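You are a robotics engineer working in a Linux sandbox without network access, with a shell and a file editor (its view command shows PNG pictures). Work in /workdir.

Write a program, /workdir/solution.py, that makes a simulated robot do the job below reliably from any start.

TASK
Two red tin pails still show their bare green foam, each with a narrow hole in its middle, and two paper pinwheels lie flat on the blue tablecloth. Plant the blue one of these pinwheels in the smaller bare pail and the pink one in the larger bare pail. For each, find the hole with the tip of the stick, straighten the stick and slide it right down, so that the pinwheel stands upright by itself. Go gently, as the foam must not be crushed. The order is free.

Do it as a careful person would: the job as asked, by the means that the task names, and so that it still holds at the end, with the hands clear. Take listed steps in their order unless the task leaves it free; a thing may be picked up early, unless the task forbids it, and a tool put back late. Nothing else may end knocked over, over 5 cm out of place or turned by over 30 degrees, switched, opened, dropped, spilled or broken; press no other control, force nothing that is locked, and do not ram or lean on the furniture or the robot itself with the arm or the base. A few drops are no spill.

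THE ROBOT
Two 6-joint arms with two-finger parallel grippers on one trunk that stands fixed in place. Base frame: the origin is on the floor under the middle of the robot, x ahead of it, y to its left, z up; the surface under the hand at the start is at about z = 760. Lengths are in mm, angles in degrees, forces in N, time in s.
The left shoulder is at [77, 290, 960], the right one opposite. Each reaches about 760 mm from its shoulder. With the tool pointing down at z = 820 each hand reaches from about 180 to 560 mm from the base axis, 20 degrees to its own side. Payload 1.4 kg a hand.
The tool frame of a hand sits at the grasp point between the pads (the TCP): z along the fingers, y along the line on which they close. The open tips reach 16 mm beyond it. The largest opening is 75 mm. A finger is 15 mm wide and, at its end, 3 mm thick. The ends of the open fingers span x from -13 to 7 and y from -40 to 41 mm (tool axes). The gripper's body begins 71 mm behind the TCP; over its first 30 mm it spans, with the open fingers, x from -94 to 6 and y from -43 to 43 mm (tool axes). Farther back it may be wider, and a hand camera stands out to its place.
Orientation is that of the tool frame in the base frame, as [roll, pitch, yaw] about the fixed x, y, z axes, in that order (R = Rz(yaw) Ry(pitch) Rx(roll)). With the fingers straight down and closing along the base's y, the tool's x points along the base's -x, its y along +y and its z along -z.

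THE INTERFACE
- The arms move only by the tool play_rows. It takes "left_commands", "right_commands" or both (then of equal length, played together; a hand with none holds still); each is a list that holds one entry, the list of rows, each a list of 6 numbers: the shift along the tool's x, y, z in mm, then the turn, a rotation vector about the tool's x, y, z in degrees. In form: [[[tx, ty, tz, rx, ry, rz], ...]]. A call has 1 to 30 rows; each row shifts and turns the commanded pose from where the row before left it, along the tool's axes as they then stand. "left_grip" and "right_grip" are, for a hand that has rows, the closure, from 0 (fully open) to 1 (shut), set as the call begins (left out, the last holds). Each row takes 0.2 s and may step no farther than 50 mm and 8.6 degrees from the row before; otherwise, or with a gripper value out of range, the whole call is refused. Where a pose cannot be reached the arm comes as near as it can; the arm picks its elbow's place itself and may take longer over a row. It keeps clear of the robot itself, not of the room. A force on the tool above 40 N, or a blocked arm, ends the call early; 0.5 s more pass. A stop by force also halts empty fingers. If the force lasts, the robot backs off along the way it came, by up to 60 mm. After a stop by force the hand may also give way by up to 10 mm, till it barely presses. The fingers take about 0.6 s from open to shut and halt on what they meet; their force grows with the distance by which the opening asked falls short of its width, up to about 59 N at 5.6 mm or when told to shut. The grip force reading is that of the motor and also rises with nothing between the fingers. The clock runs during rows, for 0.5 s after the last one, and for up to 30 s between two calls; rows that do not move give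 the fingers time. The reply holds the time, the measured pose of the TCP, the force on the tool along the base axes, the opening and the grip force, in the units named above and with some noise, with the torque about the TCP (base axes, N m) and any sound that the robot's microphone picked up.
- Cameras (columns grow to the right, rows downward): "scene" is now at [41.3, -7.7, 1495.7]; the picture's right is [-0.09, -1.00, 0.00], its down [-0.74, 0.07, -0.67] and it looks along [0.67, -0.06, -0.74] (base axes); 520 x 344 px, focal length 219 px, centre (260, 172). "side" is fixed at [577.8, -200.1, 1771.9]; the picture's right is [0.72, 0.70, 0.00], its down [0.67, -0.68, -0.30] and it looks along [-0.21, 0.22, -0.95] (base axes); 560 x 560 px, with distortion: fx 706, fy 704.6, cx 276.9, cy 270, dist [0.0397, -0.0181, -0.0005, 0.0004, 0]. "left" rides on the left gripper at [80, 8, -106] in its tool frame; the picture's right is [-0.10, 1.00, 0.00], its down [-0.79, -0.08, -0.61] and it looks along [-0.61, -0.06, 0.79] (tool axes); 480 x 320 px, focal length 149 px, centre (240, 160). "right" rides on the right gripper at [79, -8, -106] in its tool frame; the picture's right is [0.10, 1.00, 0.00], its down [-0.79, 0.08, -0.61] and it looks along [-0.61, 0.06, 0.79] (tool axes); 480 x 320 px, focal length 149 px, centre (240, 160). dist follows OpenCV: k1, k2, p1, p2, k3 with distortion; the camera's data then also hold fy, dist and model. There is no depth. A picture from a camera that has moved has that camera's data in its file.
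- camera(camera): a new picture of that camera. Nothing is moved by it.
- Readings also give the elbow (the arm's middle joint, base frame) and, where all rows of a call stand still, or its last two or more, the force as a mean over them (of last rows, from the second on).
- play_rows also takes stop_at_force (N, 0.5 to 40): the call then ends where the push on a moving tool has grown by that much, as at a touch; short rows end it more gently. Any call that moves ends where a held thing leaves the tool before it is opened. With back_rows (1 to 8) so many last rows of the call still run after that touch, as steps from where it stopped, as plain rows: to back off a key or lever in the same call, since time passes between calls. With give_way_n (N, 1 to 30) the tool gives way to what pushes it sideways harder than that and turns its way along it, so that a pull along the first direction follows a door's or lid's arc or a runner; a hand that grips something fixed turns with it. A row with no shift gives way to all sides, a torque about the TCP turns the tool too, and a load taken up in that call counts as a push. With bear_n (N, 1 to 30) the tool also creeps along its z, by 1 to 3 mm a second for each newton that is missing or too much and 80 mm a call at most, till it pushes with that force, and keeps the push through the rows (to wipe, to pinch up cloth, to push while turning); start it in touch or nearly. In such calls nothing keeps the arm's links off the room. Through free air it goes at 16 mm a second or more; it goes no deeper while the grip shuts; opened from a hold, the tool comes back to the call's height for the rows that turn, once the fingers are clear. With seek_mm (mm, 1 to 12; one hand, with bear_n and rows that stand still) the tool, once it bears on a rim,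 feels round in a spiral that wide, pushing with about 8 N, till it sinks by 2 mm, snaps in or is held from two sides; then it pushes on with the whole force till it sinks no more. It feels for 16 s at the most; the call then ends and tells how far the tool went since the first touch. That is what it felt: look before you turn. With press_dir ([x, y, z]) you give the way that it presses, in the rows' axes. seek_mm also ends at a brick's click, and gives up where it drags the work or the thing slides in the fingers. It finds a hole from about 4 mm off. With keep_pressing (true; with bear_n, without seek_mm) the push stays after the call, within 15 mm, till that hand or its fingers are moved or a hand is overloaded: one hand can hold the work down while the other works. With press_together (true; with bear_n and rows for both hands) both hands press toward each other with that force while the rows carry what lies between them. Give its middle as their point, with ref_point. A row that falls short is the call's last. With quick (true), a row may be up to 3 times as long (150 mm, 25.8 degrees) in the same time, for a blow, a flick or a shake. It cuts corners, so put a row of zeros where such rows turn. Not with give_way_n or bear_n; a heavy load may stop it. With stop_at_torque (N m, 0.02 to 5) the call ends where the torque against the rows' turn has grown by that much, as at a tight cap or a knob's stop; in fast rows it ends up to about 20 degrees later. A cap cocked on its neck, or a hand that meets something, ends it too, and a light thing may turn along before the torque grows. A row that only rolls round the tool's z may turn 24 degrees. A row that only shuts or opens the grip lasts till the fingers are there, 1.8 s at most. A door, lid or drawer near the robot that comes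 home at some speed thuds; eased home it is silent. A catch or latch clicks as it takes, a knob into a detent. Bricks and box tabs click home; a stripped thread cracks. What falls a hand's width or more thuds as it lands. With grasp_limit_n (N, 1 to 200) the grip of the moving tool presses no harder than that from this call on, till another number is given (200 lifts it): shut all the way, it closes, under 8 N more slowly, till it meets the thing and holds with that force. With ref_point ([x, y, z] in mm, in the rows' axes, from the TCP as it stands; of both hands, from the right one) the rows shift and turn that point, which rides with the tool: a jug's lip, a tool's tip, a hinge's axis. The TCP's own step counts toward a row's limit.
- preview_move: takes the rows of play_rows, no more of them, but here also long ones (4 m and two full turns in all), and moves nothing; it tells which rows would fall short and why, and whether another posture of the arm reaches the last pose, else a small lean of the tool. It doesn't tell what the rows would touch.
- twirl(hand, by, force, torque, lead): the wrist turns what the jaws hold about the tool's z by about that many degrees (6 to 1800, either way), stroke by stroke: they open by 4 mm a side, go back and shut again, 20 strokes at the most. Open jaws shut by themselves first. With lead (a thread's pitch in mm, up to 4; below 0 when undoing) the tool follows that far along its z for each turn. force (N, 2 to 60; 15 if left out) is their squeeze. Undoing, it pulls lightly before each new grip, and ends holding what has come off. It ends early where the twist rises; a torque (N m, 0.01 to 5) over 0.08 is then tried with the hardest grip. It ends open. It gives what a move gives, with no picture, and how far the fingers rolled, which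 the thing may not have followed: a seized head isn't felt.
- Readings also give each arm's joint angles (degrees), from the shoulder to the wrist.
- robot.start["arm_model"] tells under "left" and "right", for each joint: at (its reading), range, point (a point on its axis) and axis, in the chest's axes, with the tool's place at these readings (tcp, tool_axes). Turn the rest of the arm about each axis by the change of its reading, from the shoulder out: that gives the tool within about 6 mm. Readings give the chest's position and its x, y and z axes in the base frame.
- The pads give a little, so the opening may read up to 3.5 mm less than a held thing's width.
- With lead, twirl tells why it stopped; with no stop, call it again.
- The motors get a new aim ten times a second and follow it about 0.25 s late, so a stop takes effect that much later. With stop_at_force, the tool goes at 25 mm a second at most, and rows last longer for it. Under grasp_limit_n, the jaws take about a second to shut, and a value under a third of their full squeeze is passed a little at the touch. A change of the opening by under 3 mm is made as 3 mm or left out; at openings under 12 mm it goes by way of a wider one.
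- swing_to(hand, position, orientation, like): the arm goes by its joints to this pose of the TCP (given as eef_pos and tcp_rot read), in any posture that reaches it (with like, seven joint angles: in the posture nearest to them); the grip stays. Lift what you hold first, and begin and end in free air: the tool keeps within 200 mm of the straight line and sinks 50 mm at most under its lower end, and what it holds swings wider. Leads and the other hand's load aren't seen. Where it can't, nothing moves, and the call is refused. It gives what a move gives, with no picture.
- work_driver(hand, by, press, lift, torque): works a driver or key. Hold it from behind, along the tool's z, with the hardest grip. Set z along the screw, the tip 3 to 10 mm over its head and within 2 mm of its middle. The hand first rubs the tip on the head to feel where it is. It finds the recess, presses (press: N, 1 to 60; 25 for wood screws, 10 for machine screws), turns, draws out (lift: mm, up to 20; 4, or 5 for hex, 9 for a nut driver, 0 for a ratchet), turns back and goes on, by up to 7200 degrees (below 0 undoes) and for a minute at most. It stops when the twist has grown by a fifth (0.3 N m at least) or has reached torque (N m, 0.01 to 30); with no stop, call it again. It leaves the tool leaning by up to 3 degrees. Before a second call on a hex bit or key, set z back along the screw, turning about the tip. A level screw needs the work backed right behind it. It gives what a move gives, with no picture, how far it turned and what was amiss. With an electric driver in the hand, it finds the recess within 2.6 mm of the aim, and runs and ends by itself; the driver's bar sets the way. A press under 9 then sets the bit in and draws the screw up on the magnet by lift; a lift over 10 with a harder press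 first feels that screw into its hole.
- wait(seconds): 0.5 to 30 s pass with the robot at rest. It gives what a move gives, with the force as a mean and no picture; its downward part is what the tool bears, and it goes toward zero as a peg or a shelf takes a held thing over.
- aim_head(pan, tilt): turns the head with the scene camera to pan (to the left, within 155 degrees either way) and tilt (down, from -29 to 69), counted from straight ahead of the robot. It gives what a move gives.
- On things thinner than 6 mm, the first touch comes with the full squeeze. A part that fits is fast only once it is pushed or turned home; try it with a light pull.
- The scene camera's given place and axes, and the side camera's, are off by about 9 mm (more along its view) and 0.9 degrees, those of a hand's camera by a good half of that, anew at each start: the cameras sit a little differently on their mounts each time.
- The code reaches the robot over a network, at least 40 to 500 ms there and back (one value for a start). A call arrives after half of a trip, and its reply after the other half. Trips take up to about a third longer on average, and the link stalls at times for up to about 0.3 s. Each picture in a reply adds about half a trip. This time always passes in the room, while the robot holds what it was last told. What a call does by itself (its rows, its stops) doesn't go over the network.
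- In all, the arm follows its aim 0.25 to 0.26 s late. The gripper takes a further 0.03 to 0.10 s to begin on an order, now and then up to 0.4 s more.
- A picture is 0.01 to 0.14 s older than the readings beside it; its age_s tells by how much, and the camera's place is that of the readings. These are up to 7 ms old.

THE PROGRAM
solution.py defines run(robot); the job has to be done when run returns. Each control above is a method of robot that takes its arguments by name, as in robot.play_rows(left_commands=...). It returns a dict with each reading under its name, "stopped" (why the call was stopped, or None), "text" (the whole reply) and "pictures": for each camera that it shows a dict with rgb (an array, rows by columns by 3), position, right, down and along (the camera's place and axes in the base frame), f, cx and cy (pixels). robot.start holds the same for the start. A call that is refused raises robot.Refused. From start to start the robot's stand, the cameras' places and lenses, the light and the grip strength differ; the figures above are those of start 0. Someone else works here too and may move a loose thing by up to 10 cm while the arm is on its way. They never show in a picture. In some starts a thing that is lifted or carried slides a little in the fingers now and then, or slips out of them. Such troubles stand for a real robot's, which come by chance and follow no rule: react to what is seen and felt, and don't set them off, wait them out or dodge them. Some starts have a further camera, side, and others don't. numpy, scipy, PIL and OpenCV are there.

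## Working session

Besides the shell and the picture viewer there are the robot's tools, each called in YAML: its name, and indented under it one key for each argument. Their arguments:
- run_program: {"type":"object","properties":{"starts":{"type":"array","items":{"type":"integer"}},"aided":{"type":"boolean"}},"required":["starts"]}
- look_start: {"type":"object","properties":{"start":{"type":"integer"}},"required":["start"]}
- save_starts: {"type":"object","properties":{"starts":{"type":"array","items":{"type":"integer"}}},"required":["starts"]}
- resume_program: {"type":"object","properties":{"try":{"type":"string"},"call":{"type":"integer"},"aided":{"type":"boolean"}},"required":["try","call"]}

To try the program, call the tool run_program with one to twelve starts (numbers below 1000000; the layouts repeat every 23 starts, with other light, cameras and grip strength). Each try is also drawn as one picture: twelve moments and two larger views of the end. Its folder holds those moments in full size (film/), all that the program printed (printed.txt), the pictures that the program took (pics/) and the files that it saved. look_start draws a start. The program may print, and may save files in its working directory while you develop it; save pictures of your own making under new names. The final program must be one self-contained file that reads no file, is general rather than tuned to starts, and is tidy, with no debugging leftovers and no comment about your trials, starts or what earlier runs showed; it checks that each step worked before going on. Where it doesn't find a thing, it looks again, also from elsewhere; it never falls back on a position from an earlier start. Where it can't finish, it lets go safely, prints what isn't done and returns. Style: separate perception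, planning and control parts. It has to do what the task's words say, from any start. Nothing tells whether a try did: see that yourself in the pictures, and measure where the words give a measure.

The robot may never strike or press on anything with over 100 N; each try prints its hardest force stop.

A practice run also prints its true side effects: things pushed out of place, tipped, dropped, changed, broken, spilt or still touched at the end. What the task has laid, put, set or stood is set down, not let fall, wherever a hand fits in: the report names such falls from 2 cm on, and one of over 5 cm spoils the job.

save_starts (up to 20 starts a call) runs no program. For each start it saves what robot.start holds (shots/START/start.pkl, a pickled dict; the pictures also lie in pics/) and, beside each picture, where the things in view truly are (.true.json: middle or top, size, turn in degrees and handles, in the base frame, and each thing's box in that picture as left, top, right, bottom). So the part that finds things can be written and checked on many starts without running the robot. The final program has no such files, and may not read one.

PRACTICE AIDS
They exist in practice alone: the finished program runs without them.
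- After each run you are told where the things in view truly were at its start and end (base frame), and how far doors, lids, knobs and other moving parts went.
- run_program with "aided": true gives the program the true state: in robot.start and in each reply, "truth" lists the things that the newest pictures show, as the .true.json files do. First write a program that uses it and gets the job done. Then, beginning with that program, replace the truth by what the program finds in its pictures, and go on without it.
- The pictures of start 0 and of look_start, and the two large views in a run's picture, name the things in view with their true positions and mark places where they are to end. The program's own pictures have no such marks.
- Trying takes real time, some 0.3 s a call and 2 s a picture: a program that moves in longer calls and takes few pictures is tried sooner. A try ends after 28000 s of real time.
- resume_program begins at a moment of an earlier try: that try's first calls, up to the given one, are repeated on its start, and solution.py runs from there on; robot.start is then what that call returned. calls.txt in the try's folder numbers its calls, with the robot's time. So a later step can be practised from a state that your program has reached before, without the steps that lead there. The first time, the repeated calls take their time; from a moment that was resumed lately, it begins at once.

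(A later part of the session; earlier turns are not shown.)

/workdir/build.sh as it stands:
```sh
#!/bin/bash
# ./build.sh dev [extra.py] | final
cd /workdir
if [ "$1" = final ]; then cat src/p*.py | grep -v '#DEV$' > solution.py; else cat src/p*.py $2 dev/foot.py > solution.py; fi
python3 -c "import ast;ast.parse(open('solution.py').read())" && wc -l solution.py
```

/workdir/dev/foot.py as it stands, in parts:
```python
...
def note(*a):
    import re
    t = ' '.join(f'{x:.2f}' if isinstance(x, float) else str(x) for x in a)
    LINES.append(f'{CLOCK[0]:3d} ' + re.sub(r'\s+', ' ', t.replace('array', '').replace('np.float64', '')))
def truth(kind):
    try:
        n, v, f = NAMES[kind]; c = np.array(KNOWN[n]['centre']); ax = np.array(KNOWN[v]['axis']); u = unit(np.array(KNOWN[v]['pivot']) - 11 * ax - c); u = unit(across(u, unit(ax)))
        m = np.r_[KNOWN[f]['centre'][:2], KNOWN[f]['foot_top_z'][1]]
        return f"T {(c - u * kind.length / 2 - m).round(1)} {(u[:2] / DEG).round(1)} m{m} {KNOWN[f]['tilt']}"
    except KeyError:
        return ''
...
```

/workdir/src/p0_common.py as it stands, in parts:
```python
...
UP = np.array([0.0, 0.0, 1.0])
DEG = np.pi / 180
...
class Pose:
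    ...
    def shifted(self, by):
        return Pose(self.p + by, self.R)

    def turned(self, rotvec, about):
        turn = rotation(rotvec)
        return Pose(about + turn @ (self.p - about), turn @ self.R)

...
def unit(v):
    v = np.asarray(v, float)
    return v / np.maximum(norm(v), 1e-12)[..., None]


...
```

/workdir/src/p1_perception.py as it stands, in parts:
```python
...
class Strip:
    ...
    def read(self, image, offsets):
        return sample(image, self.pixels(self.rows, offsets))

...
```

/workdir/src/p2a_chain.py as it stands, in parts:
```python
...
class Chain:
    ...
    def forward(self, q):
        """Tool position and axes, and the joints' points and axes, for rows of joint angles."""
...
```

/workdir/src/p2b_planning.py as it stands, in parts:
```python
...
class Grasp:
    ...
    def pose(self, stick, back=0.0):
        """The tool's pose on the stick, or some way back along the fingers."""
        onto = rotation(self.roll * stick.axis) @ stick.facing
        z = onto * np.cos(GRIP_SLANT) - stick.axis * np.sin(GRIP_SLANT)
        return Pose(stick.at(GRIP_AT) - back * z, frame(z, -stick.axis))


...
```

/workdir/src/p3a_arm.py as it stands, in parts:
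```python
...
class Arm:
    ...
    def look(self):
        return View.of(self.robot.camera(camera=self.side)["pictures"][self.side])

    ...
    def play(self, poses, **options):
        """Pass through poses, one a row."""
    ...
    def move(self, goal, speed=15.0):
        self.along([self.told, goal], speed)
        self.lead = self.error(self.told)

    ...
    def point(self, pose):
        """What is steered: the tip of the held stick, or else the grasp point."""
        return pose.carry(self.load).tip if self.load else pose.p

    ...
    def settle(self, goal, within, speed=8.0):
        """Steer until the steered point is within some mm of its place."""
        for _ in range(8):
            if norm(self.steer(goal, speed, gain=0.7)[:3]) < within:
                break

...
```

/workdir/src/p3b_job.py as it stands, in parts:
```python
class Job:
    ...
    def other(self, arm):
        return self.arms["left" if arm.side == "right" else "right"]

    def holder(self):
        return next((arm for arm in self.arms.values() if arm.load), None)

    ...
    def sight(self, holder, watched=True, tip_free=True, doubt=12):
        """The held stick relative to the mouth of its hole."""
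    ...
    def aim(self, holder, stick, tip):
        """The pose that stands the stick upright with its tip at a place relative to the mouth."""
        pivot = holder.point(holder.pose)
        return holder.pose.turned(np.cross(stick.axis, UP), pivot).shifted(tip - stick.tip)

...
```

```bash
cd /workdir && cat dev/foot.py dev/sink.py dev/x1.py dev/logs.py dev/lib.py; cat dev/view.py dev/pics.py; grep -v ' steer ' runs/016_start2/notes.txt | cut -c1-220 | head -80
```

```text
import pickle, traceback
np.set_printoptions(precision=2, suppress=True, linewidth=250)
KNOWN, LOG, LINES, CLOCK = {}, [], [], [0, 0]
NAMES = {PINK: ('medium pink pinwheel', 'left medium pinwheel vanes', 'floral foam block big'), BLUE: ('small blue pinwheel', 'right small pinwheel vanes', 'floral foam block small')}
def note(*a):
    import re
    t = ' '.join(f'{x:.2f}' if isinstance(x, float) else str(x) for x in a)
    LINES.append(f'{CLOCK[0]:3d} ' + re.sub(r'\s+', ' ', t.replace('array', '').replace('np.float64', '')))
def truth(kind):
    try:
        n, v, f = NAMES[kind]; c = np.array(KNOWN[n]['centre']); ax = np.array(KNOWN[v]['axis']); u = unit(np.array(KNOWN[v]['pivot']) - 11 * ax - c); u = unit(across(u, unit(ax)))
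        m = np.r_[KNOWN[f]['centre'][:2], KNOWN[f]['foot_top_z'][1]]
        return f"T {(c - u * kind.length / 2 - m).round(1)} {(u[:2] / DEG).round(1)} m{m} {KNOWN[f]['tilt']}"
    except KeyError:
        return ''
def held(arm):
    l = arm.load; out = f"L {-l.tip @ l.axis:.1f} s {np.arcsin(-l.axis[2]) / DEG:.1f} g {l.at(-l.tip @ l.axis).round(1)} gap {arm.gap}"
    try:
        n, v, f = NAMES[l.kind]; c = np.array(KNOWN[n]['centre']); ax = np.array(KNOWN[v]['axis']); u = unit(np.array(KNOWN[v]['pivot']) - 11 * ax - c); u = unit(across(u, unit(ax)))
        t = arm.pose.inverse().carry(Stick(l.kind, c - u * l.kind.length / 2, u, ax))
        out += f" | TL {-t.tip @ t.axis:.1f} s {np.arcsin(-t.axis[2]) / DEG:.1f} g {t.at(-t.tip @ t.axis).round(1)}"
    except KeyError: pass
    return out
class Hook(BaseException): pass
JOBS = []
_init = Job.__init__
def _keep(self, robot): JOBS.append(self); _init(self, robot)
Job.__init__ = _keep
class Recorder:
    def __init__(s, robot):
        s.robot, s.start, s.Refused, s.old = robot, robot.start, robot.Refused, []
        if 'REPLAY' in globals():
            s.old = pickle.load(open(f'/workdir/runs/{REPLAY[0]}/log.pkl', 'rb'))[:REPLAY[1] + 1]
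            s.start = s.old.pop(0)[2]
        s.armed = 'experiment' in globals()
        s.take('start', {}, s.start)
    def take(s, name, kw, r):
        for t in r.get('truth', []):
            n = t['name']
            if n == 'floral foam block': n += ' big' if t['size'][0] > 150 else ' small'
            KNOWN[n] = t
        LOG.append((name, kw, r, {k: KNOWN[k] for k in sum(NAMES.values(), ()) if k in KNOWN}))
        if r.get('stopped') or 'short' in r.get('text', '') or 'sound' in r.get('text', ''): note('TEXT', [l for l in r['text'].split('\n') if not l.startswith(('left_', 'right_', 'chest', 'head'))][:6])
    def __getattr__(s, name):
        def call(**kw):
            if s.old:
                old = s.old.pop(0); assert old[0] == name, (old[0], name); r = old[2]
                if not s.old: LINES.clear()
            elif s.armed:
                s.armed = False; raise Hook()
            else: r = getattr(s.robot, name)(**kw)
            CLOCK[0] += 1; s.take(name, kw, r); return r
        return call
main = run
def run(robot):
    try:
        try: main(Recorder(robot))
        except Hook: experiment(JOBS[-1])
    except Exception:
        note('CRASH', traceback.format_exc()[-700:])
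    finally:
        pickle.dump(LOG, open('log.pkl', 'wb')); open('notes.txt', 'w').write('\n'.join(LINES) + '\n')
        print('\n'.join(l[:110] for l in LINES if any(w in l for w in ('CRASH', 'TROUBLE', 'DONE')))[-600:])

def sink(self, goal, step, push=3.5):
    gain = np.array([0.5, 0.5, 0, 0.2, 0.2, 0.2])
    height = self.point(self.pose)[2] - self.point(goal)[2]
    lag = max(self.point(self.pose)[2] - self.point(self.told)[2], 1.0)
    self.lead[2] = height - lag
    free = max(self.force[2], 1.5)
    while height > 0.5 * step:
        self.lead[2] -= step
        before, height = height, -self.steer(goal, step, gain)[2]
        if before - height > 0.6 * step:
            free += 0.3 * (self.force[2] - free)
        elif self.force[2] > free + push or height - self.lead[2] > 20:
            break
    self.lead[2] -= height
    return height <= 0.5 * step
Arm.sink = sink
_steer = Arm.steer
LEAD_LIMIT = np.array([10, 10, 125, 3 * DEG, 3 * DEG, 3 * DEG])
def experiment(job):
    h = job.holder()
    for trial in range(7):
        stick = job.sight(h)
        for above in (13, 6):
            h.sink(job.aim(h, stick, above * UP), 1.5)
            stick = job.sight(h)
        mouth = job.aim(h, stick, np.zeros(3))
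        ok = h.sink(mouth.shifted(-7 * UP), 1.2)
        note('ENTER', trial, ok, h.error(mouth)[:3], h.force)
        if not ok: job.sight(h)
        h.settle(mouth.shifted(28 * UP), within=3, speed=4)

REPLAY=('016_start0',51)
def experiment(job):
    h = job.holder()
    h.move(h.told.shifted(45*UP), speed=4)
    q = h.joints(h.told)
    def go(dq, kick, tag=''):
        nonlocal q
        before = h.q; pb = h.point(h.pose)
        q = q + dq * DEG
        h.play(h.chain.poses(np.array([q + k * np.eye(6)[1] * DEG for k in kick])))
        note(tag, 'lag', (q-h.q)/DEG, 'mv', (h.q-before)/DEG, 'tip', h.point(h.pose)-pb)
    K = (-.6, 0, -.6, 0)
    for k in range(5): go(np.eye(6)[1]*.5, (0,), tag='j2')
    for k in range(3): go(np.zeros(6), K, tag='0')
    for j, s, n in ((3, .1, 10), (3, -.1, 10), (4, .1, 7), (4, -.1, 7)):
        for k in range(n): go(np.eye(6)[j]*s, K, tag=f'j{j+1}{s:+}')
    for k in range(4): go(np.eye(6)[1]*.5, (0,), tag='j2')
    for j, s, n in ((3, .1, 8), (3, -.1, 8)):
        for k in range(n): go(np.eye(6)[j]*s, (-.6,0), tag=f'j{j+1}{s:+}s')
    for k in range(5): go(np.eye(6)[1]*.2, (-.6,0), tag='j2k')
from lib import *
def getlog(run): return pickle.load(open(f'/workdir/runs/{run}/log.pkl','rb'))
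def rpose(r,side): return Pose(np.array(r[side+'_eef_pos'],float),Rotation.from_euler('xyz',r[side+'_tcp_rot'],degrees=True).as_matrix())
def track(L,side,start=None):
    start=start or L[0][2]; C=Chain(start,side); told=rpose(L[0][2],side); out=[]
    for i,(n,kw,r,K) in enumerate(L):
        if n=='play_rows' and side+'_commands' in kw:
            for row in kw[side+'_commands'][0]:
                told=Pose(told.p+told.R@row[:3],told.R@rotation(np.array(row[3:])*DEG))
            p=rpose(r,side)
            if r['stopped']: told=p
            out.append((i,C.solve([told])[0][0]/DEG,C.solve([p])[0][0]/DEG,len(kw[side+'_commands'][0])))
    return out
import pickle,sys,time,glob
sys.path.insert(0,'/workdir/dev')
from pics import *
for _f in sorted(glob.glob('/workdir/src/p*.py')): exec(compile(open(_f).read(),_f,'exec'))
np.set_printoptions(precision=2,suppress=True,linewidth=170)
NAMES={PINK:('medium pink pinwheel','left medium pinwheel vanes','floral foam block big'),BLUE:('small blue pinwheel','right small pinwheel vanes','floral foam block small')}
def true_stick(K,kind):
    n,v,_=NAMES[kind]; c=np.array(K[n]['centre']); ax=np.array(K[v]['axis']); u=unit(np.array(K[v]['pivot'])-11*ax-c); u=unit(across(u,unit(ax)))
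    return Stick(kind,c-u*kind.length/2,u,ax)
def true_mouth(K,kind):
    t=K.get(NAMES[kind][2])
    return None if t is None else np.r_[t['centre'][:2],t['foot_top_z'][1]]
def note(*a): pass
import sys, cv2, numpy as np
# view.py out scale cols file[:x0,y0,x1,y1] ...
out,sc,cols=sys.argv[1],float(sys.argv[2]),int(sys.argv[3]); ims=[]
for a in sys.argv[4:]:
    f,_,c=a.partition(':'); im=cv2.imread(f)
    if c: x0,y0,x1,y1=map(int,c.split(',')); im=im[y0:y1,x0:x1]
    im=cv2.resize(im,None,fx=sc,fy=sc,interpolation=cv2.INTER_CUBIC if sc>=1 else cv2.INTER_AREA)
    cv2.putText(im,f.split('/')[-1][:-4],(3,12),0,0.4,(0,255,255),1); ims.append(im)
H=max(i.shape[0] for i in ims);W=max(i.shape[1] for i in ims)
ims=[cv2.copyMakeBorder(i,0,H-i.shape[0],0,W-i.shape[1],0) for i in ims]
while len(ims)%cols: ims.append(np.zeros_like(ims[0]))
cv2.imwrite(out,np.vstack([np.hstack(ims[i:i+cols]) for i in range(0,len(ims),cols)]))
import pickle,sys,cv2,numpy as np
def load(run):
    return [(e[3],e[1],e[2]['pictures'][e[1]],e[4]) for e in pickle.load(open(f'/workdir/runs/{run}/log.pkl','rb')) if e[0]=='cam']
def sheet(ims,cols,out='/workdir/dev/m.png',sc=1):
    ims=[cv2.resize(np.ascontiguousarray(i),None,fx=sc,fy=sc,interpolation=cv2.INTER_CUBIC if sc>=1 else cv2.INTER_AREA) for i in ims]
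    H=max(i.shape[0] for i in ims);W=max(i.shape[1] for i in ims)
    ims=[cv2.copyMakeBorder(i,0,H-i.shape[0],0,W-i.shape[1],0) for i in ims]
    while len(ims)%cols: ims.append(np.zeros_like(ims[0]))
    cv2.imwrite(out,np.vstack([np.hstack(ims[i:i+cols]) for i in range(0,len(ims),cols)])[...,::-1])
  4 survey {'larger pail': ([576.56, 80.86, 870.77]), 'smaller pail': ([ 598.67, -183.04, 854.51])} {'blue pinwheel': (([ 419.46, -105.4 , 764. ]), ([ 0.09, -0.98, 0.18])), 'pink pinwheel': (([503.41, 121.68, 764. ]), ([
  4 grasp Grasp(side='left', roll=(-0.10471975511965978), cost=(118.60134097016609))
  7 stick [ 9.28 -15.04 0. ] 1.12
 10 stick [ 2.81 -3.61 0. ] 1.00
 12 stick [ 0.77 -1.9 0. ] 0.98
 29 shut 6.50 [-2.63 0.37 1.23]
 30 LOAD L 106.8 s 29.8 g [ 0. -0. -0.] gap 6.5 | TL 106.5 s 28.2 g [ 1.4 2.6 -2.9]
 32 LOAD L 106.8 s 29.8 g [ 0. -0. -0.] gap 6.6 | TL 108.9 s 27.9 g [ 1.9 3.9 -4.1]
 34 LOAD L 106.9 s 29.7 g [ 0. -0. -0.] gap 6.6 | TL 109.3 s 28.1 g [ 2. 3.5 -4.1]
 37 LOAD L 106.9 s 29.4 g [ 0. -0. -0.] gap 6.6 | TL 103.7 s 31.2 g [ 1.2 0.6 -2. ]
 38 foam [ 2.45 14.31 7.01] -60.00 [ 56.19 34.05 96.1 37.57 135.1 -96.77] [ -2.99 14.68 84.58 43.78 40.1 -44.1 ]
 42 sight [-77.92 119.79 73.3 ] [-1. -0.27] T [-75.3 128. 78.1] [-2.1 -0.4] m[580. 90. 872.] 0
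 47 two [-2.3 4.66 4.12] True True [(0.97), (0.82)] [True, True] [590.26 95.11 864.38] L 102.8 s 29.4 g [ 2.6 -1.9 -4.6] gap 6.6 | TL 105.1 s 30.9 g [ 1.5 2.4 -2.8]
 47 sight [-26.21 55.75 56.05] [-1.11 -1.08] T [-22.6 58.1 56. ] [-0.9 -0.8] m[580. 90. 872.] 0
 50 two [ 0.48 -1.45 -0.69] False True [(0.97), (0.92)] [True, True] [590.32 95.21 864.42] L 103.4 s 30.7 g [ 3.1 -1.4 -5.3] gap 6.6 | TL 105.4 s 30.6 g [ 1.7 1.3 -3. ]
 50 sight [-5.45 8.74 25.01] [-0.35 1.27] T [-5.2 9.1 26. ] [ 0.8 -0. ] m[580. 90. 872.] 0
 60 two [-1.12 2.85 2.36] True True [(0.97), (0.91)] [True, True] [590.63 94.66 864.63] L 101.2 s 29.7 g [ 3.6 -1.7 -6.4] gap 6.6 | TL 106.0 s 30.5 g [ 1.5 2.5 -2.7]
 60 sight [ 1.11 1.4 16.64] [ 0.56 -1.46] T [ 2.3 0.9 15.1] [ 1. -1.4] m[580. 90. 872.] 0
 71 two [ 0.53 -0.56 -0.86] True False [(0.98), (1.0)] [True, True] [591.08 94.55 864.74] L 102.1 s 29.6 g [ 3.2 -2. -5.5] gap 6.6 | TL 106.9 s 30.5 g [ 0.6 -0.4 -1. ]
 71 sight [-0.17 -3.02 3.97] [ 0.03 -0.38] T [-0.2 -3.9 3. ] [ 0.8 -0. ] m[580. 90. 872.] 0
 75 two [-0.01 -0. 0.06] True False [(0.97), (0.99)] [True, True] [591.09 94.48 864.79] L 102.0 s 29.4 g [ 3. -1.8 -5.3] gap 6.6 | TL 106.4 s 30.5 g [ 0.7 -0.6 -1.2]
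 75 sight [-0.55 0.02 3.79] [ 0.31 -0.35] T [-0.2 -0.9 3. ] [ 0.8 -0. ] m[580. 90. 872.] 0
 80 ENTER 0 [ 1.21 -0.85 -1.11] [ 0.9 -1. 0.4] T [-0.3 0.1 1. ] [ 0.8 -0. ] m[580. 90. 872.] 0
 83 two [-0.21 0.27 0.24] True True [(0.97), (0.97)] [True, True] [591.53 94.24 865.25] L 101.8 s 29.6 g [ 3.3 -2.1 -5.8] gap 6.6 | TL 106.3 s 30.7 g [ 1. 0.2 -1.7]
 83 sight [-0.88 -0.9 10.79] [0.16 0.04] T [ 0.8 -1.1 10. ] [0.5 0.4] m[580. 90. 872.] 0
 90 two [-0.02 0.03 0.07] True True [(0.97), (0.99)] [True, True] [591.5 94.52 865.43] L 101.7 s 29.4 g [ 3.2 -1.9 -5.6] gap 6.6 | TL 106.3 s 30.7 g [ 0.8 0.2 -1.3]
 90 sight [0.24 0.38 8.23] [ 0.16 -0.03] T [ 1.2 -0.6 7. ] [0.7 0.6] m[580. 90. 872.] 0
100 two [ 0.2 -0.21 -0.29] False False [(0.96), (1.0)] [True, True] [591.45 94.32 865.14] L 102.0 s 29.5 g [ 3.1 -1.9 -5.5] gap 6.6 | TL 105.9 s 30.7 g [ 1. -0. -1.6]
100 sight [0.07 0.72 2.61] [0.16 0.14] T [ 0.2 -0.6 2. ] [0.7 0.6] m[580. 90. 872.] 0
106 ENTER 1 [-2.17 1.14 1.2 ] [ 5.1 -0.3 1.5] T [ 1.6 -0.6 -1. ] [-0.2 0.6] m[581. 90. 871.] 0
114 two [-0.27 0.22 0.38] True True [(0.97), (0.95)] [True, True] [589.72 94.53 864.95] L 101.6 s 29.4 g [ 3.2 -2. -5.6] gap 6.6 | TL 105.5 s 30.7 g [ 1.4 1.9 -2.5]
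114 sight [ 3. 1.28 11.87] [-0.11 -0.26] T [ 3.9 -0. 11. ] [0.4 0.4] m[578. 90. 872.] 0
124 two [ 0.18 -0.24 -0.44] True False [(0.98), (1.0)] [True, True] [589.81 94.39 865.18] L 102.0 s 29.6 g [ 3.3 -1.7 -5.7] gap 6.6 | TL 105.2 s 30.7 g [ 1.7 2.8 -3.2]
124 sight [ 0.86 -0.21 5.32] [0.27 0.27] T [ 2.8 -0.1 5. ] [0.5 0.4] m[578. 90. 872.] 0
128 two [ 0.06 -0.02 0.09] True False [(0.98), (1.0)] [True, True] [589.78 94.29 865.07] L 102.0 s 29.5 g [ 3.1 -1.8 -5.5] gap 6.6 | TL 105.7 s 30.4 g [ 1.8 1.4 -3.1]
128 sight [ 0.41 -0.56 4.45] [0.33 0.08] T [-0.4 -1. 4. ] [1.3 0.4] m[578. 90. 872.] 0
135 ENTER 2 [-2.73 2.04 1.6 ] [ 5.5 -0.2 3.1] T [ 2.3 -3.7 -1. ] [0.2 1. ] m[579. 90. 871.] 0
140 two [-0.29 0.34 0.37] True True [(0.97), (0.98)] [True, True] [589.89 94.05 865. ] L 101.6 s 29.4 g [ 3.3 -1.8 -5.8] gap 6.6 | TL 106.1 s 30.6 g [ 1.5 1.3 -2.7]
140 sight [-1.05 0.44 10.92] [ 0.43 -0.3 ] T [-1.9 -0.5 10. ] [1.1 0.2] m[579. 90. 872.] 0
145 two [ 0.12 -0.14 -0.13] True True [(0.97), (0.9)] [True, True] [590.25 94.31 865.41] L 101.7 s 29.7 g [ 3.4 -1.8 -6. ] gap 6.6 | TL 106.6 s 30.5 g [ 1.5 1.8 -2.7]
145 sight [ 0.17 -0.15 8.23] [-0.24 0.02] T [ 0.4 -0.5 7. ] [0.2 0.2] m[579. 90. 872.] 0
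150 two [ 0.13 -0.17 -0.28] True False [(0.97), (0.99)] [True, True] [589.88 94.06 865.09] L 102.0 s 29.5 g [ 3.2 -1.7 -5.5] gap 6.6 | TL 106.0 s 30.5 g [ 1.4 1.9 -2.5]
150 sight [-0.1 -0.05 3.57] [-0.11 -0.01] T [ 0.4 -0.5 3. ] [0.2 0.2] m[579. 90. 872.] 0
156 ENTER 3 [-2.12 0.53 0.57] [ 5.8 -0.3 2.5] T [ 2.1 -1.1 0. ] [-0.4 0.4] m[579. 90. 871.] 0
163 two [-0.56 0.71 0.75] True True [(0.97), (0.92)] [True, True] [590. 93.69 864.91] L 101.2 s 29.7 g [ 3.7 -1.8 -6.5] gap 6.6 | TL 105.7 s 30.5 g [ 1.5 1.3 -2.7]
163 sight [-0.94 -0.33 15.32] [-0.14 -0.01] T [-0.6 -0.5 14. ] [0.2 0.2] m[579. 90. 872.] 0
172 two [ 0.39 -0.42 -0.45] True True [(0.97), (0.97)] [True, True] [590.65 94.12 865.87] L 101.7 s 29.7 g [ 3.5 -1.7 -6.1] gap 6.6 | TL 105.1 s 30.5 g [ 1.1 1. -2. ]
172 sight [-0.13 -0.46 7.45] [-0.25 0.1 ] T [ 0.4 -0.5 7. ] [0.2 0.2] m[579. 90. 872.] 0
177 two [ 0.24 -0.32 -0.36] True False [(0.98), (0.98)] [True, True] [590.02 93.8 864.93] L 102.0 s 29.7 g [ 3.3 -1.9 -5.7] gap 6.6 | TL 105.7 s 30.6 g [ 1.2 1.1 -2.1]
177 sight [-0.27 -0.43 4.8 ] [-0.3 0.07] T [ 0.4 -0.5 4. ] [0.2 0.2] m[579. 90. 872.] 0
185 ENTER 4 [-2.81 1.89 1.66] [ 1.7 -0.7 3.3] T [ 2.6 -1.6 -1. ] [-0.2 0.6] m[579. 89. 871.] 0
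189 two [-0.44 0.51 0.52] True True [(0.96), (0.97)] [True, True] [590.78 93.13 865.24] L 101.6 s 29.3 g [ 3.3 -1.9 -5.8] gap 6.6 | TL 105.3 s 30.5 g [ 1.1 -0.6 -1.9]
189 sight [-3.34 0.13 11.9 ] [ 0.58 -0.07] T [-3.4 0.1 11. ] [1.3 0.3] m[579. 89. 872.] 0
194 two [ 0.21 -0.1 -0.08] True True [(0.97), (1.0)] [True, True] [591.17 93.17 865.39] L 101.6 s 29.5 g [ 3.4 -2.2 -5.9] gap 6.6 | TL 105.5 s 30.5 g [ 0.6 -0. -1.1]
194 sight [-0.14 0.26 8.81] [-0.36 -0.05] T [ 0.9 -0. 8. ] [0.4 0.4] m[579. 89. 872.] 0
200 two [ 0.07 -0.19 -0.26] True False [(0.98), (1.0)] [True, True] [590.6 92.85 864.65] L 101.9 s 29.5 g [ 3.3 -1.7 -5.7] gap 6.6 | TL 106.0 s 30.7 g [ 0.8 -0.9 -1.3]
200 sight [0.02 0.35 5.13] [0.08 0.25] T [ 0.2 -0.6 4. ] [0.7 0.6] m[579. 89. 872.] 0
207 ENTER 5 [-2.33 0.94 0.59] [ 7.6 -0.5 3.9] T [3. 2. 0.] [-0. -0.] m[580. 89. 871.] 0
211 two [-0.1 0.09 0.18] True True [(0.97), (0.98)] [True, True] [590.9 93.16 864.94] L 101.7 s 29.4 g [ 3.2 -2. -5.6] gap 6.6 | TL 105.9 s 30.8 g [ 1.3 0.9 -2.3]
211 sight [-0.22 2.75 9.85] [ 0.37 -0.58] T [-0.8 1.6 9. ] [1. 0.2] m[580. 89. 872.] 0
218 two [ 0.11 -0.23 -0.37] True True [(0.98), (0.99)] [True, True] [591.62 93.1 865.84] L 102.1 s 29.6 g [ 3.3 -1.7 -5.7] gap 6.6 | TL 105.6 s 30.2 g [ 1.9 2.7 -3.6]
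218 sight [0.64 0.89 6.11] [0.28 0.13] T [0.9 2.2 6. ] [ 0.8 -0.1] m[580. 89. 872.] 0
222 two [ 0.21 -0.22 -0.08] False False [(0.98), (0.98)] [True, True] [590.71 92.67 864.43] L 102.1 s 29.6 g [ 3.2 -1.9 -5.5] gap 6.6 | TL 105.7 s 30.2 g [ 1.9 2.3 -3.6]
222 sight [ 0.11 -0.02 2.98] [0.35 0.28] T [-0.7 0.6 3. ] [1. 0.1] m[580. 89. 872.] 0
228 ENTER 6 [-1.97 1.02 0.96] [ 3.2 -0.4 0.5] T [ 2.6 -1.5 0. ] [-0.2 0.6] m[580. 89. 871.] 0
233 two [-0.36 0.3 0.49] True True [(0.96), (0.96)] [True, True] [591.5 92.55 865.19] L 101.7 s 29.6 g [ 3.3 -1.8 -5.8] gap 6.6 | TL 105.8 s 30.5 g [ 1.5 1.5 -2.7]
233 sight [-1.1 0.55 12.59] [ 0.29 -0.15] T [-1.7 -0.4 12. ] [1. 0.1] m[580. 89. 872.] 0
241 two [ 0.06 0.22 -1.61] True False [(0.98), (0.97)] [True, True] [591.03 92.45 864.54] L 103.3 s 29.5 g [ 3.3 -2. -5.8] gap 6.6 | TL 107.4 s 30.4 g [ 1.6 2.4 -2.9]
241 sight [-0.08 0.09 5.74] [-0.32 -0.25] T [ 0.5 -0.4 6. ] [0.2 0.2] m[580. 89. 872.] 0
244 two [ 0.02 -0.12 1.52] True True [(0.95), (0.97)] [True, True] [592.04 92.68 865.94] L 101.7 s 29.8 g [ 3.6 -1.9 -6.2] gap 6.6 | TL 106.6 s 30.4 g [ 1.5 2.2 -2.7]
244 sight [ 0.09 -0.08 7.15] [-0.45 0.08] T [ 0.5 -0.4 6. ] [0.2 0.2] m[580. 89. 872.] 0
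249 ENTER 7 [-0.51 0.47 -4.32] [-0.6 -0.5 0.1] T [1.1 0.1 4. ] [-0.1 -0. ] m[580. 89. 872.] 0
252 two [-0.1 0.01 0.08] True True [(0.96), (0.98)] [True, True] [591.59 92.52 865.33] L 101.7 s 29.6 g [ 3.4 -1.7 -5.9] gap 6.6 | TL 106.0 s 30.4 g [ 1.6 1.9 -2.9]
252 sight [ 0.86 -0.52 10.82] [-0.44 -0.01] T [ 0.5 -0.4 10. ] [0.2 0.2] m[580. 89. 872.] 0
252 TROUBLE the tip doesn't find the hole
258 survey {'larger pail': ([576.98, 80.36, 870.53]), 'smaller pail': ([ 599.11, -183.16, 854.44])} {'blue pinwheel': (([ 418.99, -105.6 , 764. ]), ([ 0.1 , -0.98, 0.18]))}
260 LOAD L 101.8 s 29.1 g [ 3.3 -1.7 -6. ] gap 6.6 | TL 103.6 s 31.3 g [-0.1 0.1 0.1]
261 foam [ 4.34 16.45 6.65] -60.00 [ 56.11 34.02 96.21 37.4 135.08 -96.89] [ -1.71 15.95 83.73 41.54 40.73 -41.97]
265 sight [-74.21 116.73 76.21] [-2.13 -1.07] T [-67.8 118.5 76.1] [-1.9 -0.2] m[580. 89. 872.] 0
269 two [ 0.6 -1.41 -0.67] True True [(0.95), (0.89)] [True, True] [589.8 94.38 864.34] L 102.4 s 29.3 g [ 2.8 -2. -4.9] gap 6.6 | TL 104.5 s 30.6 g [ 1.8 1.9 -3.3]
```

```bash
cd /workdir && cat > dev/x2.py <<'EOF'

REPLAY=('016_start0',51)
def outward(arm):
    way = unit(np.cross(arm.chain.forward(arm.q)[3][0, 1], UP))
    return way * np.sign(way[0])
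def lower(arm, aim, step=3.0, gain=0.6, tag=''):
    out = outward(arm); side = np.cross(UP, out)
    for _ in range(25):
        error = aim - arm.point(arm.pose)
        if error[2] > -0.5 * step or aim[2] - arm.point(arm.told)[2] > 14: break
        arm.play([arm.told.shifted(np.r_[gain * error[:2], -step])])
        e = arm.point(arm.pose) - aim
        note(' steer ', tag, np.array([e @ out, e @ side, e[2]]), 'lag', arm.point(arm.pose)[2] - arm.point(arm.told)[2], arm.force)
def experiment(job):
    h = job.holder()
    out = outward(h); side = np.cross(UP, out)
    stick = job.sight(h)
    mouth = h.point(h.pose) - stick.tip
    for trial, (tilt, short) in enumerate([(8, 2)] * 4 + [(4, 1.5)] * 4):
        axis = unit(UP + np.tan(tilt * DEG) * out)
        goal = h.pose.turned(np.cross(stick.axis, axis), h.point(h.pose)).shifted(mouth + 45 * UP - h.point(h.pose))
        h.settle(goal, within=3, speed=5)
        for above in (22, 8):
            lower(h, mouth + above * UP - short * out, tag=above)
            stick = job.sight(h)
            mouth = h.point(h.pose) - stick.tip
        lower(h, mouth + 1.5 * UP - short * out, tag='touch')
        for k in range(8):
            e = h.point(h.pose) - mouth
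            if h.point(h.told)[2] < mouth[2] - 17 or e[2] < -6: break
            h.play([h.told.shifted(-2.5 * UP + 0.3 * out)])
            e = h.point(h.pose) - mouth
            note('press', np.array([e @ out, e @ side, e[2]]), 'lag', h.point(h.pose)[2] - h.point(h.told)[2], h.force)
        job.other(h).look(); h.look()
        note('ENTER', trial, tilt, np.array([e @ out, e @ side, e[2]]), truth(stick.kind))
        h.move(h.told.shifted(45 * UP), speed=5)
        stick = job.sight(h)
        mouth = h.point(h.pose) - stick.tip
EOF
./build.sh dev dev/x2.py
```

```text
1392 solution.py
```

resume_program:
  try: "016_start0"
  call: 51
  aided: true

```text
start 0: the program ran to its end; ended at 399 s after 275 calls; force stops 0; side effects: pinwheel c is still touched; picture: runs/020_start0/film.png
truly, at the start (base frame, mm): small blue pinwheel middle [382.0, -240.0, 793.0], turned 5.0 degrees; small right foam hole top [550.0, -175.0, 785.0], turned -90.0 degrees; medium pink pinwheel middle [435.0, 251.0, 797.0], turned -172.0 degrees; floral foam block middle [530.0, 90.0, 818.0], turned -88.0 degrees; medium tin pail middle [530.0, 90.0, 831.0], turned -90.0 degrees; right small pinwheel vanes middle [393.0, -372.0, 790.0], turned to 7.3 degrees (shut 0.0, open 360.0); floral foam block middle [550.0, -175.0, 810.0], turned -90.0 degrees; small tin pail middle [550.0, -175.0, 823.0], turned -90.0 degrees; left medium pail handle middle [578.0, 90.0, 828.0], turned to -0.0 degrees (shut 0.0, open 276.0); left medium pinwheel vanes middle [415.0, 392.0, 793.0], turned to 9.2 degrees (shut 0.0, open 360.0); right small pail handle middle [591.0, -175.0, 827.0], turned to -0.0 degrees (shut 0.0, open 266.0)
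truly, at the end (base frame, mm): small blue pinwheel middle [382.0, -240.0, 793.0], turned 5.0 degrees; small right foam hole top [550.0, -175.0, 785.0], turned -90.0 degrees; medium pink pinwheel middle [534.0, 87.0, 1045.0], turned 48.0 degrees; floral foam block middle [525.0, 88.0, 818.0], turned -87.0 degrees; left medium pail handle middle [578.0, 90.0, 828.0], turned to -0.0 degrees (shut 0.0, open 276.0); medium tin pail middle [530.0, 90.0, 831.0], turned -90.0 degrees; left medium pinwheel vanes middle [565.0, 66.0, 1183.0], turned to 7.7 degrees (shut 0.0, open 360.0); floral foam block middle [550.0, -175.0, 810.0], turned -90.0 degrees; small tin pail middle [550.0, -175.0, 823.0], turned -90.0 degrees; right small pail handle middle [591.0, -175.0, 827.0], turned to -0.0 degrees (shut 0.0, open 266.0); striped menu card middle [694.0, 356.0, 802.0], turned -55.0 degrees; right small pinwheel vanes middle [393.0, -372.0, 790.0], turned to 7.3 degrees (shut 0.0, open 360.0); marshmallow pop middle [923.0, 16.0, 868.0], turned -91.0 degrees; marshmallow pop middle [923.0, -8.0, 873.0], turned -90.0 degrees; marshmallow pop middle [923.0, -31.0, 874.0], turned -90.0 degrees; marshmallow pop middle [923.0, -53.0, 868.0], turned -89.0 degrees
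truly, parts that move: right small pinwheel vanes turns from 0 (shut) to 360 (open) degrees: 7.3 at the start, 7.3 to 7.3 on the way, 7.3 at the end; left medium pail handle turns from 0 (shut) to 276 (open) degrees: -0 at the start, -0 to -0 on the way, -0 at the end; left medium pinwheel vanes turns from 0 (shut) to 360 (open) degrees: 9.2 at the start, 7.7 to 9.2 on the way, 7.7 at the end; right small pail handle turns from 0 (shut) to 266 (open) degrees: -0 at the start, -0 to -0 on the way, -0 at the end
```

```bash
cd /workdir && grep -E 'ENTER|TEXT' runs/020_start0/notes.txt | cut -c1-200; grep -vE ' two |steer left' runs/020_start0/notes.txt | cut -c1-130 | head -75
```

```text
 83 ENTER 0 8 [ 3.85 -2.06 -1.68] T [-0.1 -1.4 -0.8] [ 7.1 -0.6] m[533. 88. 871.] 0
117 ENTER 1 8 [ 1.68 -1.84 -1.42] T [ 0.7 -0.1 -0.8] [ 6.8 -1.8] m[534. 86. 871.] 0
149 ENTER 2 8 [-1.16 0.31 -8.4 ] T [-1. -0.6 -8.5] [ 7.8 -1.6] m[534. 86. 872.] 0
186 ENTER 3 8 [ 0.02 0.43 -7.08] T [ 0.1 0.3 -6.9] [ 6.6 -1.2] m[532. 87. 872.] 0
220 ENTER 4 4 [-0.5 0.1 -6.48] T [ 0.5 0.8 -6.8] [ 2.8 -0.3] m[531. 87. 872.] 0
254 ENTER 5 4 [-0.14 -0.04 -7.12] T [ 0.3 -0.2 -8.8] [ 2.8 -0.3] m[529. 87. 872.] 0
289 ENTER 6 4 [-0.09 -0.11 -8.19] T [-0.7 -0.2 -8.8] [ 2.8 -0.3] m[528. 87. 872.] 0
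323 ENTER 7 4 [-0.62 -0.15 -6.31] T [-0.2 0.3 -6.8] [ 2.7 -0.5] m[526. 88. 872.] 0
 53 sight [-5.4 5.4 23.84] [ 0.01 -0.71] T [-4.6 5.6 24. ] [ 0.6 -0.2] m[530. 90. 872.] 0
 56  steer 22 [ 1.78 0.16 21.35] lag 3.25 [ 3.7 -0.9 2.1]
 57  steer 22 [-1.47 0.17 15.27] lag 0.17 [ 3.9 -0.8 1.4]
 58  steer 22 [-0.25 -0.59 13.52] lag 1.42 [1.9 0.1 1.9]
 59  steer 22 [ 0.1 -0.43 11.12] lag 2.02 [ 1.6 -0.1 1.1]
 60  steer 22 [ 0.18 -0.81 9.2 ] lag 3.09 [ 5.7 -0.1 2.5]
 61  steer 22 [-0.24 0.08 6.32] lag 3.22 [ 1.3 -0.1 1. ]
 62  steer 22 [-0.33 0.1 2.82] lag 2.72 [-2.4 0.5 -0.2]
 63  steer 22 [ 1.42 -0.04 2.85] lag 5.75 [1.5 0.5 0.7]
 64  steer 22 [-0.8 -0.16 -2.88] lag 3.02 [ 0.8 -0.6 1.3]
 66 sight [-1.87 0.74 19.19] [ 8.23 -1.84] T [-0.7 0.2 19.7] [ 8.4 -1.6] m[530. 90. 872.] 0
 67  steer 8 [ 1.28 0.38 10.05] lag 4.86 [ 1.2 -0.6 1.4]
 68  steer 8 [-0.06 -0.39 5.57] lag 3.38 [ 1. -1.1 1.4]
 69  steer 8 [0.3 0.28 3.75] lag 4.56 [ 2.1 -0.2 1.9]
 70  steer 8 [-0.7 -0.61 -0.73] lag 3.08 [0.8 1. 1.4]
 72 sight [-2.48 -0. 8.99] [ 7.94 -1.73] T [-1.5 0.8 8.7] [ 8.3 -1.8] m[530. 90. 872.] 0
 73  steer touch [ 1.18 -0.16 7.42] lag 6.02 [1.1 0.9 2. ]
 74  steer touch [ 0.35 -0.09 3.74] lag 5.34 [0.2 0.3 0.9]
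 75  steer touch [ 0.45 -0.16 1.12] lag 5.72 [2.4 0.3 1.9]
 76 press [-1.11 0.58 0.92] lag 6.52 [-2.8 0.3 0.9]
 77 press [-0.23 -0.51 0.2 ] lag 8.30 [ 3.4 -1. 4.1]
 78 press [ 0.34 -0.64 -0.95] lag 9.64 [2.6 1. 3. ]
 79 press [ 1.53 -0.76 -0.99] lag 12.11 [0.4 0. 3.8]
 80 press [ 2.26 -1.41 -1.24] lag 14.36 [ 2.4 -0.1 3.9]
 81 press [ 3.85 -2.06 -1.68] lag 16.41 [ 0.6 -0.5 3.9]
 83 ENTER 0 8 [ 3.85 -2.06 -1.68] T [-0.1 -1.4 -0.8] [ 7.1 -0.6] m[533. 88. 871.] 0
 86 sight [-6.44 0.46 20.59] [ 9.1 -1.06] T [-6.4 0.4 22. ] [ 9. -0.9] m[533. 87. 872.] 0
 91  steer 22 [ 0.95 0.21 18.05] lag 1.51 [2.7 0.1 0.4]
 92  steer 22 [-0.07 -0.2 14.19] lag 0.65 [ 3.1 -0.3 0.2]
 93  steer 22 [ 0. 0.35 11.59] lag 1.05 [1.4 0. 0.6]
 94  steer 22 [0.11 0.28 9.07] lag 1.53 [ 2.6 -1.2 2. ]
 95  steer 22 [ 0.11 -0.13 6.67] lag 2.13 [3. 0.1 2. ]
 96  steer 22 [0.08 0.38 3.57] lag 2.03 [1.9 0.3 1.4]
 97  steer 22 [-0.89 -0.19 -0.81] lag 0.65 [ 2.5 -0.2 1. ]
 99 sight [-2.63 1.43 20.9 ] [ 7.94 -2.33] T [-1.4 2. 21.6] [ 7.9 -2.2] m[533. 87. 872.] 0
100  steer 8 [ 1.12 0.77 13.14] lag 3.89 [1.5 0. 1.7]
101  steer 8 [0.17 0.56 8.56] lag 2.31 [1.9 0.1 3.1]
102  steer 8 [0.17 0.17 6.24] lag 2.99 [5.9 0. 1.8]
103  steer 8 [0.59 0.44 4.74] lag 4.49 [1. 0.3 0.9]
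104  steer 8 [0. 0.28 0.94] lag 3.69 [-0.4 0. 1.3]
106 sight [-2.06 0.72 10.99] [ 7.27 -2.38] T [-2.9 0.4 10.7] [ 8.1 -2. ] m[533. 87. 872.] 0
107  steer touch [ 0.16 -0.74 7.87] lag 5.06 [0.4 0.4 1.6]
108  steer touch [ 0.15 -0.98 4.65] lag 4.84 [1.2 0.5 2.6]
109  steer touch [0.2 0.21 2.24] lag 5.44 [ 2.6 -0.9 2.2]
110  steer touch [ 0.27 -0.89 -0.38] lag 5.82 [0.8 0.8 3. ]
111 press [-1.68 -0.82 0.32] lag 7.52 [-0.4 1.1 2.4]
112 press [-0.81 -1.08 -0.12] lag 9.58 [1.4 0.5 2.7]
113 press [-0.22 -1.37 -0.75] lag 11.44 [0.7 1. 3.3]
114 press [ 0.9 -0.92 -1.69] lag 13.00 [-0.5 0.6 4.7]
115 press [ 1.68 -1.84 -1.42] lag 15.77 [3.5 1.6 4.5]
117 ENTER 1 8 [ 1.68 -1.84 -1.42] T [ 0.7 -0.1 -0.8] [ 6.8 -1.8] m[534. 86. 871.] 0
120 sight [-5.7 0.16 21.43] [ 8.16 -2.22] T [-5.2 1.6 22.9] [ 8.6 -2.4] m[534. 86. 872.] 0
124  steer 22 [ 0.51 0.58 19.19] lag 1.98 [1.2 0.9 2.5]
125  steer 22 [ 1.04 0.12 16.28] lag 2.06 [ 1.6 -0.8 1.8]
126  steer 22 [-0.34 0.31 11.13] lag -0.08 [ 2.1 -0.9 1.5]
127  steer 22 [-0.33 -0.03 7.62] lag -0.60 [ 3.5 -0.9 1.7]
128  steer 22 [0.44 0.04 6.19] lag 0.98 [-1.4 -0.3 0.8]
129  steer 22 [ 0.5 -0.96 3.59] lag 1.38 [2. 0.3 3.6]
130  steer 22 [0.82 0.57 0.58] lag 1.36 [ 5.5 -0.1 2.3]
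132 sight [-1.67 -1.05 24.18] [ 7.93 -2.2 ] T [-0.6 -0.1 24.6] [ 8. -2.2] m[534. 86. 872.] 0
133  steer 8 [-0.87 -0.76 12.34] lag 0.53 [ 1.8 -0.7 0.9]
134  steer 8 [ 0.18 -0.6 11.49] lag 2.68 [1.7 0.2 2.1]
135  steer 8 [ 0.43 -0. 8.47] lag 2.66 [ 1.1 -0.3 0.9]
136  steer 8 [-0.47 -0.44 4.39] lag 1.58 [ 1.5 -0.4 0.8]
137  steer 8 [0.3 0.03 3.37] lag 3.56 [ 0.8 -0.1 1.3]
138  steer 8 [ 0.97 -0.31 1.03] lag 4.22 [5.2 0.1 1.5]
140 sight [-0.85 0.37 9.7 ] [ 7.2 -2.3] T [-0.7 0.9 9.6] [ 8. -2.2] m[534. 86. 872.] 0
141  steer touch [-0.18 0.73 4.44] lag 3.46 [ 0.8 -1. 0.7]
142  steer touch [0.5 0.43 3.4 ] lag 5.42 [ 5.5 -1.6 2.4]
143  steer touch [-0.36 0.61 -0.68] lag 4.34 [-0.5 0.1 1.8]
144 press [-1.37 0.77 -0.2 ] lag 5.82 [-0.5 -0.1 1.7]
145 press [-1.11 0.43 -2.82] lag 5.70 [ 5.7 -1.7 3.6]
146 press [-1.17 0.74 -5.42] lag 5.60 [-0.3 0.5 1.9]
147 press [-1.16 0.31 -8.4 ] lag 5.12 [ 1.2 -0.3 1.8]
149 ENTER 2 8 [-1.16 0.31 -8.4 ] T [-1. -0.6 -8.5] [ 7.8 -1.6] m[534. 86. 872.] 0
```

```bash
cd /workdir && python3 - <<'EOF'
s=open('dev/x2.py').read()
s=s.replace("[(8, 2)] * 4 + [(4, 1.5)] * 4","[(4, 0.7), (0, 0), (8, 0.7), (4,1.5)] * 8").replace("gain=0.6","gain=0.45").replace("-2.5 * UP + 0.3 * out","-2.5 * UP")
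s=s.replace("        for k in range(8):\n","        path=[]\n        for k in range(8):\n            e = h.point(h.pose) - mouth; path.append(np.array([e @ out, e @ side, e[2]]).round(1))\n")
s=s.replace("note('ENTER', trial, tilt,","note('ENTER', trial, tilt, short, e[2] < -4, *path[:3], '|',")
s=s.replace("h.move(h.told.shifted(45 * UP), speed=5)","h.move(h.told.shifted(45 * UP + (np.array([1.2, 0, 0]) if e[2] < -4 else 0)), speed=5)")
open('dev/x2.py','w').write(s)
EOF
./build.sh dev dev/x2.py
```

```text
1394 solution.py
```

resume_program:
  try: "016_start0"
  call: 51
  aided: true

```text
start 0: the program ran to its end; ended at 1244 s after 1107 calls; force stops 0; side effects: pinwheel c is still touched; picture: runs/021_start0/film.png
truly, at the start (base frame, mm): small blue pinwheel middle [382.0, -240.0, 793.0], turned 5.0 degrees; small right foam hole top [550.0, -175.0, 785.0], turned -90.0 degrees; medium pink pinwheel middle [435.0, 251.0, 797.0], turned -172.0 degrees; floral foam block middle [530.0, 90.0, 818.0], turned -88.0 degrees; medium tin pail middle [530.0, 90.0, 831.0], turned -90.0 degrees; right small pinwheel vanes middle [393.0, -372.0, 790.0], turned to 7.3 degrees (shut 0.0, open 360.0); floral foam block middle [550.0, -175.0, 810.0], turned -90.0 degrees; small tin pail middle [550.0, -175.0, 823.0], turned -90.0 degrees; left medium pail handle middle [578.0, 90.0, 828.0], turned to -0.0 degrees (shut 0.0, open 276.0); left medium pinwheel vanes middle [415.0, 392.0, 793.0], turned to 9.2 degrees (shut 0.0, open 360.0); right small pail handle middle [591.0, -175.0, 827.0], turned to -0.0 degrees (shut 0.0, open 266.0)
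truly, at the end (base frame, mm): small blue pinwheel middle [382.0, -240.0, 793.0], turned 5.0 degrees; small right foam hole top [550.0, -175.0, 785.0], turned -90.0 degrees; medium pink pinwheel middle [536.0, 83.0, 1046.0], turned 46.0 degrees; floral foam block middle [526.0, 86.0, 818.0], turned -87.0 degrees; left medium pail handle middle [579.0, 89.0, 828.0], turned to -0.0 degrees (shut 0.0, open 276.0); medium tin pail middle [531.0, 89.0, 831.0], turned -90.0 degrees; left medium pinwheel vanes middle [566.0, 61.0, 1184.0], turned to 5.7 degrees (shut 0.0, open 360.0); floral foam block middle [550.0, -175.0, 810.0], turned -90.0 degrees; small tin pail middle [550.0, -175.0, 823.0], turned -90.0 degrees; right small pail handle middle [591.0, -175.0, 827.0], turned to -0.0 degrees (shut 0.0, open 266.0); striped menu card middle [694.0, 356.0, 802.0], turned -55.0 degrees; right small pinwheel vanes middle [393.0, -372.0, 790.0], turned to 7.3 degrees (shut 0.0, open 360.0); marshmallow pop middle [923.0, 16.0, 868.0], turned -91.0 degrees; marshmallow pop middle [923.0, -8.0, 873.0], turned -90.0 degrees; marshmallow pop middle [923.0, -31.0, 874.0], turned -90.0 degrees; marshmallow pop middle [923.0, -53.0, 868.0], turned -89.0 degrees
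truly, parts that move: right small pinwheel vanes turns from 0 (shut) to 360 (open) degrees: 7.3 at the start, 7.3 to 7.3 on the way, 7.3 at the end; left medium pail handle turns from 0 (shut) to 276 (open) degrees: -0 at the start, -0 to -0 on the way, -0 at the end; left medium pinwheel vanes turns from 0 (shut) to 360 (open) degrees: 9.2 at the start, 5.7 to 9.2 on the way, 5.7 at the end; right small pail handle turns from 0 (shut) to 266 (open) degrees: -0 at the start, -0 to -0 on the way, -0 at the end
```

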